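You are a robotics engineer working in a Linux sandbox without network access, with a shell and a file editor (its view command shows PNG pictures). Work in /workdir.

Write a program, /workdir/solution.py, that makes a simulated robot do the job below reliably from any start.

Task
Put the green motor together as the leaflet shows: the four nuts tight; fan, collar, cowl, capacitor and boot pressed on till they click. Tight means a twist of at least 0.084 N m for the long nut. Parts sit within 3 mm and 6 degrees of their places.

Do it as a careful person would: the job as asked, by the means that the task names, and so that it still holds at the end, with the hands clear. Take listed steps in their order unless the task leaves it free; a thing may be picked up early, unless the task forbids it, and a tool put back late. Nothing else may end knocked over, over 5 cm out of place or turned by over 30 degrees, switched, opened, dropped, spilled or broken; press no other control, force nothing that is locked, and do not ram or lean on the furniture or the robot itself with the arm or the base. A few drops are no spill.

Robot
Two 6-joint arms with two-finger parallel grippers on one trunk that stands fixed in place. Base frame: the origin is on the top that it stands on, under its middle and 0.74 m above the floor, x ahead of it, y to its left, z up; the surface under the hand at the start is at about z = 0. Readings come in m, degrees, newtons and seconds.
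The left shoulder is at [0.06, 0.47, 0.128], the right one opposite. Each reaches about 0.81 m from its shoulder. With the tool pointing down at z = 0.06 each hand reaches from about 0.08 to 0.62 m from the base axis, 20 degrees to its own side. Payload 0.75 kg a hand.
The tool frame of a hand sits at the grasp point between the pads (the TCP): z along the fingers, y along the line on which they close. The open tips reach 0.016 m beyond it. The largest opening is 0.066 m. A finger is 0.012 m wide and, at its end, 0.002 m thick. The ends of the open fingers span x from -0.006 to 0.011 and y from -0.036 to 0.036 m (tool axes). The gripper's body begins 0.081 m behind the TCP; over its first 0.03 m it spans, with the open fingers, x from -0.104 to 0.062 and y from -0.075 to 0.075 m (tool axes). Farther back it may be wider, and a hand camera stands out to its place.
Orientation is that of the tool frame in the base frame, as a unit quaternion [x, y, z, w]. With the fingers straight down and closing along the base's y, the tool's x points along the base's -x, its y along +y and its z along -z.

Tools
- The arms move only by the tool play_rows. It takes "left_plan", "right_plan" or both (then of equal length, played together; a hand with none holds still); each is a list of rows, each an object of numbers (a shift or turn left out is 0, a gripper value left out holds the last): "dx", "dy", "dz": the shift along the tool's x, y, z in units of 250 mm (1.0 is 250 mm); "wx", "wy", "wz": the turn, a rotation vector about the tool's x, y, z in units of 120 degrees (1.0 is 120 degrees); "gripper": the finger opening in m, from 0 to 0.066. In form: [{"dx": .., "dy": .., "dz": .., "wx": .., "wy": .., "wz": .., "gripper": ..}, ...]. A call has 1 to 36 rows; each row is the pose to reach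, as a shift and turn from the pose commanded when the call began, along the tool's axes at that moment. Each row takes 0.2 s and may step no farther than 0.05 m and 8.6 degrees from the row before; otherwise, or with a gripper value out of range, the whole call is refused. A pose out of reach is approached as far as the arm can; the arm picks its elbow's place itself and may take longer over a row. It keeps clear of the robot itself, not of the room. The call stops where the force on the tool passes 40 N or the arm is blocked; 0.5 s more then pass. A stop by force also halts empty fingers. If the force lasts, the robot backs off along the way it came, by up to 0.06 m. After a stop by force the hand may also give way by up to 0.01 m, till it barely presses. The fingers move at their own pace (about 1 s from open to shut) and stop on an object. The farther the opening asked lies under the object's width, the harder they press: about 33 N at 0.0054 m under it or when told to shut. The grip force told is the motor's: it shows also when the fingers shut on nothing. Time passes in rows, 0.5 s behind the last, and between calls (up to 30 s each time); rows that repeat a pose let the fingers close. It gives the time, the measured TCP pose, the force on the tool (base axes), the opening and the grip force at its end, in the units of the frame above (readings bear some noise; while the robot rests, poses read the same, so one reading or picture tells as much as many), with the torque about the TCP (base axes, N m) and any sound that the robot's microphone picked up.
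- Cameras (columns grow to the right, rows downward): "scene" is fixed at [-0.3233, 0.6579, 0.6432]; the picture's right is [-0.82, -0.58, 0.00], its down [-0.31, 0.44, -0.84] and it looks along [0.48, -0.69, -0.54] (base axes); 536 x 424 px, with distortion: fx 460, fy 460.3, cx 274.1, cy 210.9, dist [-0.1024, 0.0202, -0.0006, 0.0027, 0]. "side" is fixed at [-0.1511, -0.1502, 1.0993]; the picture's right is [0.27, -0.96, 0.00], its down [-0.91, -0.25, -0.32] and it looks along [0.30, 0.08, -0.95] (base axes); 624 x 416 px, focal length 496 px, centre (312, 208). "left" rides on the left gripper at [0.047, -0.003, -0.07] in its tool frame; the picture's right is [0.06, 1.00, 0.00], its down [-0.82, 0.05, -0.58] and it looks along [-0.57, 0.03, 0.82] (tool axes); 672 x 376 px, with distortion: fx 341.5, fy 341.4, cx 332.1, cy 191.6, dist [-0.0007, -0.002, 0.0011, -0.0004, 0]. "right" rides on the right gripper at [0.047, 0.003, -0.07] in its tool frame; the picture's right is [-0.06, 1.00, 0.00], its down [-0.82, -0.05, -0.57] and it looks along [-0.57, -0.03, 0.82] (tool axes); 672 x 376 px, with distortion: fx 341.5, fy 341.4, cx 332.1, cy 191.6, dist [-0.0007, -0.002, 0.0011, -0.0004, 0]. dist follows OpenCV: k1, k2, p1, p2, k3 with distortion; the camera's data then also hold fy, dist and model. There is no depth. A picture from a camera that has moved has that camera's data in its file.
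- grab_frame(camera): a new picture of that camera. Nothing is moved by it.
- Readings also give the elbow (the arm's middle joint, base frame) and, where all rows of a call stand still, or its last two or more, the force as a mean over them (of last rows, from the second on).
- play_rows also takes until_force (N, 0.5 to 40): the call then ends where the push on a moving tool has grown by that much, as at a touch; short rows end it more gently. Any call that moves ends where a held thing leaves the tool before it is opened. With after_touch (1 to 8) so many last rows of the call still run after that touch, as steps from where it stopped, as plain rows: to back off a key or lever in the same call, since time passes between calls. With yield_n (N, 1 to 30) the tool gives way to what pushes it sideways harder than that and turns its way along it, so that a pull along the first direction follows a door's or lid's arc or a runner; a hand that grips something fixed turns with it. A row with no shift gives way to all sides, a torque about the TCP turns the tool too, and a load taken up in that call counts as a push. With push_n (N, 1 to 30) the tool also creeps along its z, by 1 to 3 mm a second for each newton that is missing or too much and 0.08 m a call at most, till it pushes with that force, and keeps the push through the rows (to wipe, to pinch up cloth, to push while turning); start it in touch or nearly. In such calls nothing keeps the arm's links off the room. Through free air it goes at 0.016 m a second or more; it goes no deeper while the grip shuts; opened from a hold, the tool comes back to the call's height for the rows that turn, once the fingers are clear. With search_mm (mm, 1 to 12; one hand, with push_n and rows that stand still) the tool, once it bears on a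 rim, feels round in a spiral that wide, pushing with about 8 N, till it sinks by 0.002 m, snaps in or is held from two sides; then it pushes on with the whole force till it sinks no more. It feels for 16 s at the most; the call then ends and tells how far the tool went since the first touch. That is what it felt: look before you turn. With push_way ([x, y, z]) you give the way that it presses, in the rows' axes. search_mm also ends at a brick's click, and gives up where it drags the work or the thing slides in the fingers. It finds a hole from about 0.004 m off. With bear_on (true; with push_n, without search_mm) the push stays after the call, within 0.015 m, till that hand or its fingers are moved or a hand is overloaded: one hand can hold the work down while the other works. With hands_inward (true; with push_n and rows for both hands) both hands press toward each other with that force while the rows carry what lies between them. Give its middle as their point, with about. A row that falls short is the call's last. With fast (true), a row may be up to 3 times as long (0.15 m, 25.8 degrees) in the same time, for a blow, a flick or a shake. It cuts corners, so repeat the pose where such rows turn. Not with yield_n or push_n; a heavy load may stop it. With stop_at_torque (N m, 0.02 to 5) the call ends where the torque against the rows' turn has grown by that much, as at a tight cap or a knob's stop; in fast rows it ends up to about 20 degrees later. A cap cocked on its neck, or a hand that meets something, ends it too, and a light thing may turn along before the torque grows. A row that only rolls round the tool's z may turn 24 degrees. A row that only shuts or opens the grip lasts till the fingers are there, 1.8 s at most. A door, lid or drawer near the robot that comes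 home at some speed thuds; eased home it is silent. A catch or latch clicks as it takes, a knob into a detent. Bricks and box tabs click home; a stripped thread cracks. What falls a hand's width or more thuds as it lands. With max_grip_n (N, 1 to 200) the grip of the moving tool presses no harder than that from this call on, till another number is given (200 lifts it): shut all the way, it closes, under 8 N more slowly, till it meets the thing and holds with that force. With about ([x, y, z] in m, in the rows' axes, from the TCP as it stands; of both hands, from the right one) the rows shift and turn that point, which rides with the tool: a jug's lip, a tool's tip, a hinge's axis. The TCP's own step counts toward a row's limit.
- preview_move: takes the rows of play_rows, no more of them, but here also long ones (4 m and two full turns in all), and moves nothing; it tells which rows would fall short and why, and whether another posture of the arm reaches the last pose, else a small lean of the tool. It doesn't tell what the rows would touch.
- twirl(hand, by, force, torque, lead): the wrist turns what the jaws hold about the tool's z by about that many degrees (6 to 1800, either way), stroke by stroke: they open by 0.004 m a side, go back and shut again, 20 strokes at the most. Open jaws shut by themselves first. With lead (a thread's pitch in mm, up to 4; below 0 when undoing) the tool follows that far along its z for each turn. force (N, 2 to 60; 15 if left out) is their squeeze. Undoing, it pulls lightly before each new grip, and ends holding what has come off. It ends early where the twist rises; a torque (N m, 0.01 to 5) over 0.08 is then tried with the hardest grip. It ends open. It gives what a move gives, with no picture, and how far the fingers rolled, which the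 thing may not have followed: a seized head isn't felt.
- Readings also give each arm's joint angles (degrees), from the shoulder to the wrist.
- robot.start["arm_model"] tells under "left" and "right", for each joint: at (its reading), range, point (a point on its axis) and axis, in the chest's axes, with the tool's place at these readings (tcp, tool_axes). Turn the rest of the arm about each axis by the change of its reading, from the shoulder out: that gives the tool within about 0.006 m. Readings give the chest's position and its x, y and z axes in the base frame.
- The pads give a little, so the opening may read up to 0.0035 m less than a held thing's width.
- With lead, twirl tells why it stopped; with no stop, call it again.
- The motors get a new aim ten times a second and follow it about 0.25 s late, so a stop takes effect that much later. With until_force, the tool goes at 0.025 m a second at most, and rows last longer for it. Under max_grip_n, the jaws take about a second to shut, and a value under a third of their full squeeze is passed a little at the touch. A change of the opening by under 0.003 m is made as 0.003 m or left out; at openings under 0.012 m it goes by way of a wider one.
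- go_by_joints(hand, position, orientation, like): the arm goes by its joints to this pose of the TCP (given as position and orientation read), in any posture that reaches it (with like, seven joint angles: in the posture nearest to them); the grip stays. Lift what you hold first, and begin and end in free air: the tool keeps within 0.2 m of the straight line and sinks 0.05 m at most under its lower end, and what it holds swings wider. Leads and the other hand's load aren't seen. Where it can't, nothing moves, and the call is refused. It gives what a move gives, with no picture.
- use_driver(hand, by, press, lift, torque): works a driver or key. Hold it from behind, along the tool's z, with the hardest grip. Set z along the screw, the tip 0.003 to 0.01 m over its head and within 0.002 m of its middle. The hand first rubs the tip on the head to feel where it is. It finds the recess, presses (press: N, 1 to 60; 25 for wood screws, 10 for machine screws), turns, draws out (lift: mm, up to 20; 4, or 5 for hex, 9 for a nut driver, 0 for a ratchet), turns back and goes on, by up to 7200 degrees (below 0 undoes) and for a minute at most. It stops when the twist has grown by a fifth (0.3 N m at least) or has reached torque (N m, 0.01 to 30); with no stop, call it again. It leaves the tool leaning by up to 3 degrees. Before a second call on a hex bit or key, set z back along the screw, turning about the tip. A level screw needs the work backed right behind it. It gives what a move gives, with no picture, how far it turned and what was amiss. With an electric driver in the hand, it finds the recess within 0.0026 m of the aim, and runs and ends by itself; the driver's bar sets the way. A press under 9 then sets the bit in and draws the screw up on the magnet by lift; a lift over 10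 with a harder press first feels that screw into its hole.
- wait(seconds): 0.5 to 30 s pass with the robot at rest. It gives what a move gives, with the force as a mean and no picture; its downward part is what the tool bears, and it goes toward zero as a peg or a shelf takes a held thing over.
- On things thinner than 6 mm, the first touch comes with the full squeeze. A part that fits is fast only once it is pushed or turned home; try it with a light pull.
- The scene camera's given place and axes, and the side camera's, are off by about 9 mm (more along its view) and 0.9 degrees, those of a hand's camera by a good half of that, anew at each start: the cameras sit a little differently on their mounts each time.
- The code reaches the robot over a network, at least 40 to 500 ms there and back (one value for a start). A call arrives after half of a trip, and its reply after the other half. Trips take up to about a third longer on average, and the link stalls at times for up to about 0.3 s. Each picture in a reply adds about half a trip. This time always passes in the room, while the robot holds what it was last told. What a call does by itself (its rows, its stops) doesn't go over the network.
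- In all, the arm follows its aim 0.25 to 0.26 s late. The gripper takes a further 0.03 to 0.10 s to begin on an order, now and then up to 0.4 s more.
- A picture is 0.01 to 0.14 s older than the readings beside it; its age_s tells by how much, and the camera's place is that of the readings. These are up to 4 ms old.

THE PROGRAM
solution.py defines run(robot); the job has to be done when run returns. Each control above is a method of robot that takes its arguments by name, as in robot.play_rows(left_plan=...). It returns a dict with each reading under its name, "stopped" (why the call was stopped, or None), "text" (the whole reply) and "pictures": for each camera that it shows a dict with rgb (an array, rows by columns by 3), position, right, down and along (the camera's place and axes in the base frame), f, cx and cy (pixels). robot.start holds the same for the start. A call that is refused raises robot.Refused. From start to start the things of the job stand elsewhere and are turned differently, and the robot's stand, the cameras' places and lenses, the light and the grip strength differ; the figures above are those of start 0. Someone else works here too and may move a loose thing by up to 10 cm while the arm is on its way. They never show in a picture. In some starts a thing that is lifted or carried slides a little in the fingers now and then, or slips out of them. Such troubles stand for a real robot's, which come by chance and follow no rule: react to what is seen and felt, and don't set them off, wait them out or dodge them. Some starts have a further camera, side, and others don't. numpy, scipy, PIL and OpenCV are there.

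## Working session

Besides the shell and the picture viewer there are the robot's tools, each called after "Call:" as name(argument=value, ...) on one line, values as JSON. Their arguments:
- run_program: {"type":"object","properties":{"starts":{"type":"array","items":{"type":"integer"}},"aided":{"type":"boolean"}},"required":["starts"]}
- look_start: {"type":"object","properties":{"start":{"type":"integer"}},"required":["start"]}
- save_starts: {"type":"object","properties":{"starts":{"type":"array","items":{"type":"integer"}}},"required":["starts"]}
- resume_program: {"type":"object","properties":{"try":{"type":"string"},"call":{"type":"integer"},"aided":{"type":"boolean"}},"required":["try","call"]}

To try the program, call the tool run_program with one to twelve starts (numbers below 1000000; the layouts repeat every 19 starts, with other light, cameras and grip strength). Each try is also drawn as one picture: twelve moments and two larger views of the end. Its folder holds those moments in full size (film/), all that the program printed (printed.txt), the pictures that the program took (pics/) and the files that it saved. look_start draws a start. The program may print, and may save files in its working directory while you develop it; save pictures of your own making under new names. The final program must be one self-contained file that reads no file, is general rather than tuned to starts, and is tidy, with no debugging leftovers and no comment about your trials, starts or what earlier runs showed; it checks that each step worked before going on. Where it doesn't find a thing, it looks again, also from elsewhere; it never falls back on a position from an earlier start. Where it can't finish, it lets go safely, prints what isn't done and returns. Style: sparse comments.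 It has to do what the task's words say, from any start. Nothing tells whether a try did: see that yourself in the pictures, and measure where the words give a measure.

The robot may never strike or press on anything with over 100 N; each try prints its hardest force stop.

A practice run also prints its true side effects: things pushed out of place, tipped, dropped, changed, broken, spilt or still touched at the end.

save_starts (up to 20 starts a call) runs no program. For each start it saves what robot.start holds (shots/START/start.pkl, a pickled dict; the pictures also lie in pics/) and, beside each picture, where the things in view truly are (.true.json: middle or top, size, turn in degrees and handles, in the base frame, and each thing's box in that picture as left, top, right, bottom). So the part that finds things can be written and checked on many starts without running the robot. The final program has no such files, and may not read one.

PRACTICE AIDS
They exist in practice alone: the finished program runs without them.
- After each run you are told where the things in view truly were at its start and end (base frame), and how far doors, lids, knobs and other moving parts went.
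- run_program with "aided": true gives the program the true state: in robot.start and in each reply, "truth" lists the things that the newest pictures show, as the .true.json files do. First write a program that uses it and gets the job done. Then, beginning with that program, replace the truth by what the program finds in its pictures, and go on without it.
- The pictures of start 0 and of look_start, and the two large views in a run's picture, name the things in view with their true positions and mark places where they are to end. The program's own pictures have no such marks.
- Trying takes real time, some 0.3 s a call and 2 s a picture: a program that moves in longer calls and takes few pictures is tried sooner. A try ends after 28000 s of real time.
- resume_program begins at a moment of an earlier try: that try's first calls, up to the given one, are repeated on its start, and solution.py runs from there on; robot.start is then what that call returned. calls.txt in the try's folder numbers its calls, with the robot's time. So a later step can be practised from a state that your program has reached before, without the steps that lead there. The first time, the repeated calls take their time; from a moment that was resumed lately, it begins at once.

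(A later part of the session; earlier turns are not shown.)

```bash
cd /workdir && ls && ls dev src runs && wc -l src/*.py && cat dev/x6.py && cat dev/build.py
```

```text
__pycache__
dev
pics
runs
shots
solution.py
src
start0
v
dev:
ba.py
ba004.pkl
ba2.py
build.py
calls.py
cam.py
crop.py
crops.py
e1.py
e2.py
e3.py
e4.py
ed.py
fake.py
fing.py
fing2.py
harvest.py
jlog.py
kfit.py
kin.py
lagfit.py
lg.sh
lib.py
lib0.py
load.py
mon.sh
mont.py
ortho.py
oz.py
p1.py
p2.py
p6.py
refine.py
replay.py
s1.py
s2.py
s3.py
s4.py
s5.py
shape.py
slides.py
sm.py
stiff.py
t.py
tab.py
tracks.pkl
tri.py
x1.py
x2.py
x3.py
x4.py
x5.py
x6.py
zoom.py

runs:
002_start1
003_start0
004_start0
005_start0
005_start14
005_start2
005_start7
006_start0
006_start14
007_start0
007_start1
007_start2
007_start7
008_start1
009_start0
009_start2
010_start0
010_start2
011_start0
012_start0
013_start0
014_start0
015_start0
015_start1
015_start2
015_start7
016_start0
017_start0
018_start0
018_start1
018_start10
018_start11
018_start2
018_start3
018_start4
018_start5
018_start6
018_start7
018_start8
018_start9
019_start0
019_start1
019_start10
019_start11
019_start12
019_start2
019_start3
019_start4
019_start5
019_start7
019_start8
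019_start9

src:
a_base.py
b_shapes.py
c_parts.py
d_view.py
e_world.py
f_arm.py
g_scene.py
h_hand.py
i_job.py
z_dev.py
   177 src/a_base.py
   178 src/b_shapes.py
   148 src/c_parts.py
   261 src/d_view.py
   276 src/e_world.py
   295 src/f_arm.py
   313 src/g_scene.py
   293 src/h_hand.py
   374 src/i_job.py
    85 src/z_dev.py
  2400 total
def _truth(b, kind, tag):
    for cam in ('scene',):
        b.robot.grab_frame(camera=cam)
        note(tag, kind.name, [([round(1000 * c) for c in t['centre']], t['yaw'], t['tilt']) for t in DEV['truth'] or [] if NAMES.get(kind.name, kind.name) in t['name'] and 'boot' not in t['name'] * (kind is CAPACITOR) and ('fan' not in kind.name or 'cooling' in t['name'])])
def _drop(b, arm, step, rng):
    kind = step.kind
    cost, yaw = b.delivery(arm, kind, arm.grip, b.stations(step), Room(b.world))
    goal = b.station_of(step, b.above(step)) @ pose(axes=rz(yaw or 0)) @ inverse(arm.grip)
    rows = [r for s in Room(b.world).route(arm, goal, arm.width) or [] for r in arm.paced(s)]
    far = [i for i, q in enumerate(rows) if norm((arm.chain.tool(q) @ arm.grip - b.housing.pose)[:2, 3]) > 45 + kind.radius * 0.7]
    k = int(rng.integers(1, max(len(far), 2)))
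    thing, held = arm.held, arm.held
    place = arm.chain.tool(rows[k]) @ arm.grip if rows else arm.tool @ arm.grip
    note('DROP', kind.name, 'row', k, len(rows), 'at', place[:3, 3])
    arm.held = None
    try:
        if rows: arm.follow(rows[:k + 1] + [rows[k]] * 2, [None] * max(k - 1, 0) + [kind.width + 6] * (min(k, 1) + 3))
    except Trouble as t: note('drop stopped', t)
    arm.held, arm.slipped = held, True
    b.recover(step)
    return thing
def _regain(b, step, rng):
    for attempt in range(4):
        try:
            if attempt: b.recover(step)
            return b.fetch(step)
        except b.troubles as t:
            note('TROUBLE', t, '' if isinstance(t, Trouble) else traceback.format_exc())
            if 'not found' in str(t) or 'out of reach' in str(t): break
    with suppress(*b.troubles): b.recover(step)
def experiment(b):
    b.survey(); note_world(b)
    seek = b.seek; b.seek = lambda kinds: seek(kinds, most=6)
    seed = int(1e4 * abs(b.robot.start['left_position'][0]) + 1e4 * abs(b.robot.start['right_position'][2]))
    rng = np.random.default_rng(seed); S = b.steps
    arm = _regain(b, S[0], rng)
    if rng.random() < float(OPTS.get('rotor', 0.3)):
        _drop(b, arm, S[0], rng); _truth(b, ROTOR, 'FELL'); arm = _regain(b, S[0], rng); note('RESULT rotor', bool(arm))
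    try:
        if not arm: raise Trouble('no rotor')
        b.insert(arm, S[0]); b.check(S[0])
    except b.troubles as t:
        note('TROUBLE', t); b.recover(S[0])
        b.world.add(ROTOR, shifted(b.housing.pose, 14 * UP), 'covered'); r = b.world.things.pop(); base = b.base; b.base = lambda step: r if step.guide == 'shaft' else base(step)
    order = [S[i] for i in (4, 1, 13, 5, 8, 2, 14, 9, 6, 11, 10, 3, 12)]
    for step in order:
        if time.time() - DEV['t0'] > float(OPTS.get('limit', 4200)): break
        kind = step.kind; checkpoint(b, kind.name)
        if kind is BOOT: step.guide = 'cup'
        arm = _regain(b, step, rng)
        if not arm: note('RESULT', kind.name, 'not even taken'); continue
        others = [t for t in b.world.of(kind, 'loose')]
        try:
            thing = _drop(b, arm, step, rng)
            for t in others: t.state = 'fixed'
            _truth(b, kind, 'FELL')
            arm = _regain(b, step, rng)
            note('RESULT', kind.name, bool(arm), arm and step_between(grasp_at(kind, 0, 0), grasp_at(kind, 0, 0))[:0])
            if arm: note_truth(kind); b.set_down(arm)
            else: thing.state, thing.missed = ('fixed' if not thing.missed else 'covered'), False
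        except b.troubles as t:
            note('TROUBLE outer', t, '' if isinstance(t, Trouble) else traceback.format_exc())
            with suppress(*b.troubles): b.recover(step)
        for t in others: t.state = 'loose'
    for arm in b.arms:
        with suppress(*b.troubles): b.park(arm)
import glob,sys,re
final='final' in sys.argv
src=''.join(open(f).read() for f in sorted(glob.glob('/workdir/src/[a-y]_*.py')))
if final:
    src=''.join(l for l in src.splitlines(True) if not l.rstrip().endswith('# dev'))
else:
    opts=dict(a.split('=',1) for a in sys.argv[1:] if '=' in a)
    src+='\n\nOPTS=%r\n'%opts+open('/workdir/src/z_dev.py').read()
    if 'exp' in opts: src+='\n'+open('/workdir/dev/'+opts['exp']).read()
compile(src,'solution.py','exec')
open('/workdir/solution.py','w').write(src)
print(len(src.splitlines()),'lines','final' if final else 'dev')
```

```bash
cd /workdir && cat src/a_base.py src/b_shapes.py src/c_parts.py
```

```text
"""Puts the green motor together with two arms and their hand cameras.

Lengths are in mm and angles in degrees; poses are 4 x 4 matrices in the base frame.
"""
import copy
import heapq
import itertools
from contextlib import contextmanager, suppress
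from functools import lru_cache

import cv2
import numpy as np
from scipy.spatial import ConvexHull, cKDTree
from scipy.spatial.transform import Rotation

cv2.setNumThreads(1)
norm = np.linalg.norm
UP = np.array([0.0, 0.0, 1.0])
SIDES = ("left", "right")


class Trouble(Exception):
    """A step that could not be done."""


# ---------------------------------------------------------------- geometry

def unit(v):
    v = np.asarray(v, float)
    return v / np.maximum(norm(v, axis=-1, keepdims=True), 1e-12)


def turn(vector):
    return cv2.Rodrigues(np.radians(np.asarray(vector, float)))[0]


def turn_of(matrix):
    return np.degrees(Rotation.from_matrix(matrix).as_rotvec())


def rx(angle):
    c, s = np.cos(np.radians(angle)), np.sin(np.radians(angle))
    return np.array([[1, 0, 0], [0, c, -s], [0, s, c]])


def ry(angle):
    c, s = np.cos(np.radians(angle)), np.sin(np.radians(angle))
    return np.array([[c, 0, s], [0, 1, 0], [-s, 0, c]])


def rz(angle):
    c, s = np.cos(np.radians(angle)), np.sin(np.radians(angle))
    return np.array([[c, -s, 0], [s, c, 0], [0, 0, 1]])


def pose(place=(0, 0, 0), axes=None):
    matrix = np.eye(4)
    matrix[:3, 3] = place
    if axes is not None:
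        matrix[:3, :3] = axes
    return matrix


def inverse(matrix):
    return pose(-matrix[:3, :3].T @ matrix[:3, 3], matrix[:3, :3].T)


def carry(matrix, points):
    return np.asarray(points, float) @ matrix[:3, :3].T + matrix[:3, 3]


def shifted(matrix, by):
    return pose(matrix[:3, 3] + by, matrix[:3, :3])


def nudged(matrix, step):
    """The pose after a shift and a turn, both in its own axes."""
    return matrix @ pose(step[:3], turn(step[3:]))


def step_between(start, end):
    relative = inverse(start) @ end
    return np.r_[relative[:3, 3], turn_of(relative[:3, :3])]


def cross_matrix(v):
    return np.array([[0, -v[2], v[1]], [v[2], 0, -v[0]], [-v[1], v[0], 0]])


def transfer(matrix):
    """Maps a small step in a frame's axes to the same motion in its parent's axes."""
    axes = matrix[:3, :3]
    out = np.zeros((6, 6))
    out[:3, :3] = out[3:, 3:] = axes
    out[:3, 3:] = np.radians(cross_matrix(matrix[:3, 3]) @ axes)
    return out


def heading(v):
    return np.degrees(np.arctan2(v[1], v[0]))


def wrap(angle, period=360.0):
    return (angle + period / 2) % period - period / 2


def lean_of(matrix):
    return np.degrees(np.arccos(np.clip(matrix[2, 2], -1, 1)))


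def around(radius, angles, z=0.0):
    a = np.radians(np.asarray(angles, float))
    return np.stack([radius * np.cos(a), radius * np.sin(a), z + 0 * a], -1)


# ---------------------------------------------------------------- kinematics

UPPER_ARM = np.array([59.55, 0.0, 300.0])
FOREARM = 300.0
HAND = 199.7
LIMITS = np.array([[-175, 175], [-104, 70], [2, 178], [-175, 175], [-105, 126], [-175, 175.0]])
TOOL_AXES = np.array([[0.0, 0, 1], [0, 1, 0], [-1, 0, 0]])
DOWN = np.diag([-1.0, 1.0, -1.0])


class Chain:
    """The joints of one arm."""

    def __init__(self, shoulder, mirrored):
        self.shoulder = np.asarray(shoulder, float)
        self.sign = -1.0 if mirrored else 1.0

    def frames(self, q):
        m = self.sign
        waist = rz(m * q[0])
        elbow = self.shoulder + waist @ ry(q[1]) @ UPPER_ARM
        forearm = waist @ ry(q[1] + q[2] - 90)
        wrist = elbow + FOREARM * forearm[:, 0]
        hand = forearm @ rx(m * q[3]) @ ry(q[4])
        tool = pose(wrist + HAND * hand[:, 0], hand @ rx(m * q[5]) @ TOOL_AXES)
        points = np.array([self.shoulder, self.shoulder, elbow, wrist, wrist, wrist])
        axes = np.array([m * UP, waist[:, 1], waist[:, 1], m * forearm[:, 0], hand[:, 1], m * hand[:, 0]])
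        return tool, points, axes

    def tool(self, q):
        return self.frames(q)[0]

    def jacobian(self, q):
        """Shift and turn of the tool, in base axes, for one degree of each joint."""
        tool, points, axes = self.frames(q)
        return np.hstack([np.radians(np.cross(axes, tool[:3, 3] - points)), axes]).T

    def moments(self, q, load=0.0):
        """What gravity asks of each joint, in N m, with that many kg in the hand."""
        tool, points, axes = self.frames(q)
        out = np.zeros(6)
        for mass, place, count in ((0.9, points[2], 2), (1.1, points[3], 3), (0.5 + load, tool[:3, 3], 6)):
            lever = place - points[:count]
            out[:count] += 9.81e-3 * mass * (lever[:, 0] * axes[:count, 1] - lever[:, 1] * axes[:count, 0])
        return out

    def joints(self, tool):
        """Elbow-up joint angles for a pose; beyond its reach the arm is just stretched."""
        wrist = tool[:3, 3] - HAND * tool[:3, 2] - self.shoulder
        upper = norm(UPPER_ARM)
        span = np.clip(norm(wrist), 20.0, upper + FOREARM - 1e-6)
        rise = np.degrees(np.arctan2(wrist[2], norm(wrist[:2])))
        a = np.degrees(np.arccos((upper ** 2 + span ** 2 - FOREARM ** 2) / (2 * upper * span)))
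        b = np.degrees(np.arccos((FOREARM ** 2 + span ** 2 - upper ** 2) / (2 * FOREARM * span)))
        waist = heading(wrist)
        lift = 90 - rise - a - heading(UPPER_ARM[[2, 0]])
        rest = (rz(waist) @ ry(b - rise)).T @ tool[:3, :3] @ TOOL_AXES.T
        bend = np.degrees(np.arccos(np.clip(rest[0, 0], -1, 1)))
        twist = heading([-rest[2, 0], rest[1, 0]])
        roll = heading([rest[0, 2], rest[0, 1]])
        m = self.sign
        return np.array([m * waist, lift, b - rise - lift + 90, m * twist, bend, m * roll])


# ---------------------------------------------------------------- shapes

class Lathe:
    """A turned solid. The profile runs from below outward, up and back inward.

    Corners that carry a third value show as a line even where they are no outline.
    """

    def __init__(self, *profile, at=(0, 0), seen=True):
        self.at = np.array([at[0], at[1], 0.0])
        self.corners = np.array([p[:2] for p in profile], float)
        self.sharp = np.array([len(p) > 2 for p in profile])
        self.runs = np.roll(self.corners, -1, 0) - self.corners
        self.normals = unit(self.runs[:, ::-1] * [1, -1])
        self.hull = np.vstack([around(r, range(0, 360, 15), z) for r, z in self.corners]) + self.at
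        self.seen = seen

    def lines(self, eye, gap):
        """Points, tangents and outward directions of what the eye would see as lines."""
        eye = eye - self.at
        found = []
        for i, (r, z) in enumerate(self.corners):
            before, after = self.normals[i - 1], self.normals[i]
            if r > 0:
                angles = np.linspace(0, 360, int(np.clip(2 * np.pi * r / gap, 14, 90)), endpoint=False)
                out = around(1, angles)
                facing = [n[0] * (out @ eye - r) + n[1] * (eye[2] - z) > 0 for n in (before, after)]
                keep = facing[0] | facing[1] if self.sharp[i] else facing[0] ^ facing[1]
                middle = unit(before + after)
                found.append([(r * out + z * UP)[keep], around(1, angles + 90)[keep],
                              (middle[0] * out + middle[1] * UP)[keep]])
            length = norm(self.runs[i])
            if after[0] > 0.2 and length > 1.2 * gap:
                cosine = (r - after[1] * (eye[2] - z) / after[0]) / max(norm(eye[:2]), 1e-6)
                if abs(cosine) < 1:
                    count = int(min(length / gap, 24))
                    along = self.corners[i] + np.outer((np.arange(count) + 0.5) / count, self.runs[i])
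                    for way in (-1, 1):
                        out = around(1, heading(eye) + way * np.degrees(np.arccos(cosine)))
                        basis = np.array([out, UP])
                        found.append([along @ basis, np.tile(unit(self.runs[i]) @ basis, (count, 1)),
                                      np.tile(after @ basis, (count, 1))])
        points, tangents, outward = (np.vstack(column) for column in zip(*found))
        return points + self.at, tangents, outward

    def hides(self, points, eye):
        p, d = (points - self.at)[:, None], (eye - points)[:, None]
        (r, z), (dr, dz) = self.corners.T, self.runs.T
        dz = np.where(dz == 0, 1e-3, dz)
        u, v = (p[..., 2] - z) / dz, d[..., 2] / dz
        r0, r1 = r + u * dr, v * dr
        a = (d[..., :2] ** 2).sum(-1) - r1 ** 2
        b = (d[..., :2] * p[..., :2]).sum(-1) - r0 * r1
        square = b * b - a * ((p[..., :2] ** 2).sum(-1) - r0 ** 2)
        hit = np.zeros(square.shape, bool)
        for way in (-1, 1):
            t = (way * np.sqrt(np.abs(square)) - b) / np.where(a == 0, 1e-9, a)
            hit |= (square > 0) & (t > 0) & (t < 1) & (np.abs(u + t * v - 0.5) <= 0.5)
        return hit.any(1)

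    def skin(self, gap):
        rings = []
        for corner, run in zip(self.corners, self.runs):
            for share in np.linspace(0, 1, int(norm(run) / gap) + 1, endpoint=False):
                r, z = corner + share * run
                rings.append(around(r, np.linspace(0, 360, int(6.3 * r / gap) + 3, endpoint=False), z))
        return np.vstack(rings) + self.at


class Block:
    """A convex solid, given by its corners."""

    def __init__(self, corners, seen=True):
        hull = ConvexHull(np.asarray(corners, float))
        self.corners = hull.points[hull.vertices]
        self.faces = hull.points[hull.simplices]
        self.planes = np.unique(hull.equations.round(6), axis=0)
        share = np.linspace(0, 1, 12)[:, None, None, None]
        self.hull = (share * self.faces + (1 - share) * np.roll(self.faces, 1, 1)).reshape(-1, 3)
        self.edges = []
        for i, neighbours in enumerate(hull.neighbors):
            for k, j in enumerate(neighbours):
                if j > i and hull.equations[i, :3] @ hull.equations[j, :3] < 0.999:
                    ends = hull.points[np.delete(hull.simplices[i], k)]
                    self.edges.append((ends, hull.equations[[i, j]]))
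        self.seen = seen

    def lines(self, eye, gap):
        found = [[np.zeros((0, 3))] * 3]
        for (start, end), planes in self.edges:
            if (planes[:, :3] @ eye + planes[:, 3] > 0).any():
                count = int(min(norm(end - start) / gap, 24))
                share = (np.arange(count) + 1) / (count + 1)
                found.append([start + np.outer(share, end - start), np.tile(unit(end - start), (count, 1)),
                              np.tile(unit(planes[:, :3].sum(0)), (count, 1))])
        return tuple(np.vstack(column) for column in zip(*found))

    def hides(self, points, eye):
        height = points @ self.planes[:, :3].T + self.planes[:, 3]
        slope = (eye - points) @ self.planes[:, :3].T
        t = -height / np.where(slope == 0, 1e-9, slope)
        return np.where(slope < 0, t, 0).max(1).clip(0) < np.where(slope >= 0, t, 1).min(1).clip(None, 1)

    def skin(self, gap):
        points = []
        for a, b, c in self.faces:
            count = int(max(norm(a - b), norm(b - c), norm(c - a)) / gap) + 1
            u, v = np.triu_indices(count + 1)
            points.append(a + np.outer(v / count, b - a) + np.outer(u / count, c - b))
        return np.vstack(points)

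    def distance(self, points):
        return (self.planes[:, :3] @ points.T + self.planes[:, 3:]).max(0)


class Wire:
    """Straight lines that hide nothing."""
    seen = True

    def __init__(self, corners, pairs):
        share = np.linspace(0.08, 0.85, 12)
        self.points = np.vstack([corners[a] + np.outer(share, corners[b] - corners[a]) for a, b in pairs])
        self.tangents = np.repeat([unit(corners[b] - corners[a]) for a, b in pairs], len(share), 0)
        self.outward = unit(self.points - corners.mean(0))

    def lines(self, eye, gap):
        return self.points, self.tangents, self.outward

    def hides(self, points, eye):
        return np.zeros(len(points), bool)


class Turned:
    """A solid in another pose."""

    def __init__(self, solid, place):
        self.solid, self.place, self.back = solid, place, inverse(place)
        self.seen, self.hull = solid.seen, carry(place, solid.hull)

    def lines(self, eye, gap):
        points, tangents, outward = self.solid.lines(carry(self.back, eye), gap)
        return carry(self.place, points), tangents @ self.back[:3, :3], outward @ self.back[:3, :3]

    def hides(self, points, eye):
        return self.solid.hides(carry(self.back, points), carry(self.back, eye))

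    def skin(self, gap):
        return carry(self.place, self.solid.skin(gap))


def prism(corners, low, high, seen=True):
    return Block([(x, y, z) for x, y, *_ in corners for z in (low, high)], seen)


def box(half_x, half_y, low, high, seen=True):
    return prism([(a * half_x, b * half_y) for a in (-1, 1) for b in (-1, 1)], low, high, seen)


def outline(solids, eye, gap):
    """The lines of these solids that they do not hide themselves."""
    found = [s.lines(eye, gap) for s in solids if s.seen]
    points, tangents, outward = (np.vstack(column) for column in zip(*found))
    keep = ~hidden(solids, points + 0.15 * outward, eye)
    return points[keep], tangents[keep], outward[keep]


def hidden(solids, points, eye):
    out = np.zeros(len(points), bool)
    for solid in solids:
        out |= solid.hides(points, eye)
    return out


def cloud(solids, gap):
    points = np.vstack([solid.skin(gap) for solid in solids])
    return points[np.unique(np.rint(points / (0.7 * gap)), axis=0, return_index=True)[1]]


# ---------------------------------------------------------------- the hand and the parts

SHARP = 1
PAD = 3.5
TIP = 16.0
STUD_RADIUS = 56.0
STUD_ANGLES = (45, 135, 225, 315)
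STUD_TOP = 125.5
PLATE, PLATE_TOP = 67.5, 6.2
RIM_TOP = 105.5
CUP_RADIUS = 73.0
CUP_TOP = 73.3
CUP_FLOOR = 54.0
ROTOR_HOME, ROTOR_IN_BLOCK = 14.0, 8.0
SHAFT_TOP = 179.0


@lru_cache
def fingers(width):
    """What the two fingers fill at this opening, in the tool's frame."""
    blade = [(-1.6, 0, 16), (8.8, 0, 16), (-1.6, 2, 16), (8.8, 2, 16), (17, 4, -30), (17, 23.5, -30),
             (-20.2, 5.1, -35), (-20.2, 24, -35)]
    root = [(x, y, z) for x in (-22, 18) for y, z in ((5, -30), (24, -30), (42, -66), (42, -81), (5, -81))]
    return [Block([(x, way * (y + width / 2), z) for x, y, z in part]) for part in (blade, root) for way in (-1, 1)]


def finger_edges(width):
    """Thin slices whose outlines are those of the fingers' ends."""
    face = [(8.8, 0, 16), (-1.6, 0, 16), (15.2, 18.4, -20), (-20.2, 5.1, -35)]
    return [Wire(np.array(face) * [1, way, 1] + [0, way * width / 2, 0], ((0, 1), (0, 2), (1, 3))) for way in (-1, 1)]


def cuboid(xs, ys, zs):
    return Block(list(itertools.product(xs, ys, zs)))


BODY = [cuboid((-34, 34), (-76, 76), (-130, -81)), cuboid((0, 70), (-26, 26), (-111, -62)),
        cuboid((-110, 0), (-36, 36), (-180, -84)), cuboid((-45, 62), (-55, 55), (-235, -110))]
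MAST = [Lathe((0, 0), (50, 0), (50, 46), (43, 48), (43, 72), (35, 75), (35, 120), (0, 120)),
        Block([p + c for p in around(28, range(0, 360, 45)) for c in ([0, 0, 100], [-160, 0, 565])])]
PEDESTAL = [Lathe((0, 0), (105, 0), (105, 8), (70, 10), (70, 85), (58, 88), (58, 165), (0, 165))]


class Kind:
    """A sort of thing, with its origin under its middle.

    paint lists coloured bands as (colour, inner radius, outer radius, height); width is what the
    fingers close on, tips the height at which their ends do it, and period the turn after which
    it looks the same (0 if it is round).
    """

    def __init__(self, name, solids, paint, width=0.0, tips=0.0, period=0, mass=0.0, gap=6.0, pad=PAD, squeeze=200):
        self.name, self.solids, self.paint, self.width, self.tips = name, solids, paint, width, tips
        self.period, self.mass, self.pad, self.squeeze = period, mass, pad, squeeze
        self.spots = [(colour, np.vstack([around(r, range(0, 360, 24), z) for r in np.linspace(inner, outer, 3)]))
                      for colour, inner, outer, z in paint]
        self.cloud = cloud(solids, gap)
        self.height = self.cloud[:, 2].max()
        self.radius = norm(self.cloud[:, :2], axis=1).max()
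        self.middle = (self.cloud.min(0) + self.cloud.max(0)) / 2
        self.size = norm(self.cloud - self.middle, axis=1).max()
        self.base, self.lying, self.turned, self.hold = self, None, pose(), 0.0


class Lying(Kind):
    """A part on its side, with its top toward x. centre and hold are heights on the upright part."""

    def __init__(self, base, colour, level, centre, hold=None, width=None, period=180):
        turned = pose((-centre, 0, level), ry(90))
        super().__init__(base.name, [Turned(solid, turned) for solid in base.solids],
                         [(colour, 0, 0.5 * min(level, centre), 2 * level)], width or base.width,
                         level - 1 - level / 8, period, base.mass, squeeze=base.squeeze)
        self.base, base.lying, self.turned, self.hold = base, self, turned, (hold or centre) - centre


def lug(angle, start, half, low, high):
    corners = np.array([(x, y, 0) for x in (start, STUD_RADIUS - 2) for y in (-half, half)])
    return prism(corners @ rz(angle).T, low, high + 0.3, seen=False)


def housing_solids():
    solids = [Lathe((23.1, 30), (45.3, 30), (45.3, RIM_TOP, SHARP), (40.1, RIM_TOP, SHARP), (40.1, 94.8),
                    (23.1, 94.8, SHARP)),
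              Lathe((0, 6), (36, 6), (36, 28), (50, 28), (50, 99), (46, 99), (46, 92), (22, 92), (22, 34), (0, 34),
                    seen=False),
              Lathe((28, 94), (38, 94), (38, 104), (28, 104), seen=False),
              box(PLATE, PLATE, 0, PLATE_TOP)]
    for angle in STUD_ANGLES:
        at = around(STUD_RADIUS, angle)
        solids.append(Lathe((0, RIM_TOP), (3, RIM_TOP), (3, STUD_TOP - 0.6), (2.4, STUD_TOP), (0, STUD_TOP), at=at))
        solids.append(Lathe((0, 28), (7, 28), (7, 38), (3, 38), (3, 97), (7, 97), (7, RIM_TOP), (0, RIM_TOP),
                            at=at, seen=False))
        solids.append(lug(angle, 43, 6.5, 97, RIM_TOP))
        solids.append(Lathe((0, 6), (6.5, 6), (5, 11), (0, 11), at=around(82, angle), seen=False))
    return solids


def shield_solids():
    solids = [Lathe((13, 0), (44.9, 0), (44.9, 8.4, SHARP), (40.8, 8.4), (40.8, 12.8, SHARP), (39.8, 13.8),
                    (37, 13.8, SHARP), (37, 9), (18.8, 9), (18.8, 23.2, SHARP), (18, 24), (5.9, 24, SHARP),
                    (5.9, 18.2), (13, 18.2))]
    for angle in STUD_ANGLES:
        solids.append(Lathe((3.55, 0), (7.85, 0), (7.85, 8.3, SHARP), (7.35, 8.8), (3.55, 8.8, SHARP),
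                            at=around(STUD_RADIUS, angle)))
        solids.append(lug(angle, 42, 6.5, 0, 8.4))
    return solids


HOUSING = Kind("housing", housing_solids(), [("copper", 29, 36, 104), ("green", 41.5, 44, RIM_TOP)], period=90)
CUP = Kind("cup", [Lathe((0, 48.3), (18.8, 48.3), (18.8, CUP_TOP, SHARP), (15.7, CUP_TOP, SHARP), (15.7, CUP_FLOOR),
                         (0, CUP_FLOOR))], [])
BLOCK = Kind("block", [box(36, 36, 0, 29.5)], [("wood", 16, 33, 29.5)], period=90)
LEAFLET = Kind("leaflet", [Block([(x, y, z) for y in (-210, 210) for x, z in ((0, 0), (135, 265), (138, 263), (3, 0))]),
                           prism([(3, -210), (3, 210), (193, -210), (193, 210)], 0, 2)], [], gap=14)
ROTOR = Kind("rotor", [Lathe((0, 0), (5, 0), (5, 21), (13, 21), (13, 29), (7, 29), (7, 31), (19.7, 31),
                             (22.5, 36.5, SHARP), (22.5, 78.5, SHARP), (19.7, 84.3, SHARP), (7, 84.3),
                             (7, 91.5, SHARP), (5, 91.5), (5, 164), (4, 165), (0, 165))],
             [("grey", 9, 18, 84.3)], 10, 115, mass=0.8)
STAND = Kind("stand", BLOCK.solids + [Turned(ROTOR.solids[0], pose(ROTOR_IN_BLOCK * UP))], BLOCK.paint, period=90)
SLINGER = Kind("slinger", [Lathe((6.2, 0), (15, 0), (15, 5.35), (12.4, 8), (6.5, 8), (5.2, 6.8, SHARP), (5.2, 0.8))],
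               [("white", 8.3, 12, 8)], 30, 2)
BEARING = Kind("bearing", [Lathe((5.9, 0), (13, 0), (13, 7.15, SHARP), (12.15, 8), (10.95, 7.5, SHARP),
                                 (7.4, 7.5, SHARP), (6.4, 8), (5.35, 6.95, SHARP), (5.35, 0.15))],
               [("pink", 8.3, 9.8, 7.6), ("grey", 11.8, 12.2, 8)], 26, 2)
SHIELD = Kind("end shield", shield_solids(), [("green", 8, 17, 24), ("green", 21, 35, 9)], 37.5, 15, period=90, mass=0.1)
NUT = Kind("nut", [prism(around(7.68, range(30, 390, 60)), 0, 14.2),
                   Lathe((3, 0), (3.5, 0), (3.5, 14.19), (3, 14.3, SHARP))], [("steel", 4.2, 5.6, 14)], 13, 6.5, period=60, pad=0.5)
SEAL = Kind("dust seal", [Lathe((5.4, 0), (9.15, 0), (10, 0.85), (10, 7.15), (9.15, 8, SHARP), (5.85, 8),
                                (5.45, 6.7, SHARP))], [("black", 6.5, 8.8, 8)], 20, 2)
SPACER = Kind("spacer", [Lathe((5.6, 0), (7.95, 0), (7.95, 7.8, SHARP), (7.75, 8), (6.05, 8, SHARP), (5.6, 7.3))],
              [("brass", 6.1, 7.4, 8)], 16, 2)
FAN = Kind("fan", [Lathe((5.2, 0), (37, 0), (37, 2.4), (11, 2.4), (11, 22, SHARP), (5.2, 22, SHARP))],
           [("yellow", 13, 34, 2.4)], 22, 13)
COLLAR = Kind("collar", [Lathe((5.3, 0), (8.5, 0), (8.5, 8.5), (8, 9), (6.15, 9, SHARP), (5.3, 8.3))],
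              [("red", 6.2, 7.8, 9)], 17, 2.5)
COWL = Kind("cowl", [Lathe((42.5, 0), (44, 0), (44, 50), (43, 50.8), (41.7, 50.8, SHARP), (41.7, 45.8), (0, 45.8),
                           (0, 44.8), (42.5, 44.8)),
                     Lathe((0, 49.4), (22, 49.4), (22, 67.3), (21, 68.5), (0, 68.5))],
            [("black", 23, 41, 49.5)], 44, 57, mass=0.08)
CAPACITOR = Kind("capacitor", [Lathe((0, 0), (15, 0), (15, 54.3, SHARP), (13.3, 56), (0, 56))],
                 [("white", 0, 12, 56)], 30, 42, mass=0.05)
BOOT = Kind("boot", [Lathe((0, 0), (18, 0), (18, 13.3, SHARP), (16.3, 15), (0, 15))], [("blue", 0, 15, 15)], 36, 5, squeeze=8)
LYING = (Lying(NUT, "steel", 6.65, 7.1, width=15), Lying(SLINGER, "white", 15, 3, period=360),
         Lying(BEARING, "steel", 13, 4), Lying(SEAL, "black", 10, 4), Lying(SPACER, "brass", 8, 4),
         Lying(COLLAR, "red", 8.5, 4.5), Lying(CAPACITOR, "white", 15, 28, 38, period=360),
         Lying(BOOT, "blue", 18, 7.5, period=360), Lying(ROTOR, "black", 22.5, 58, 122, period=360))
```

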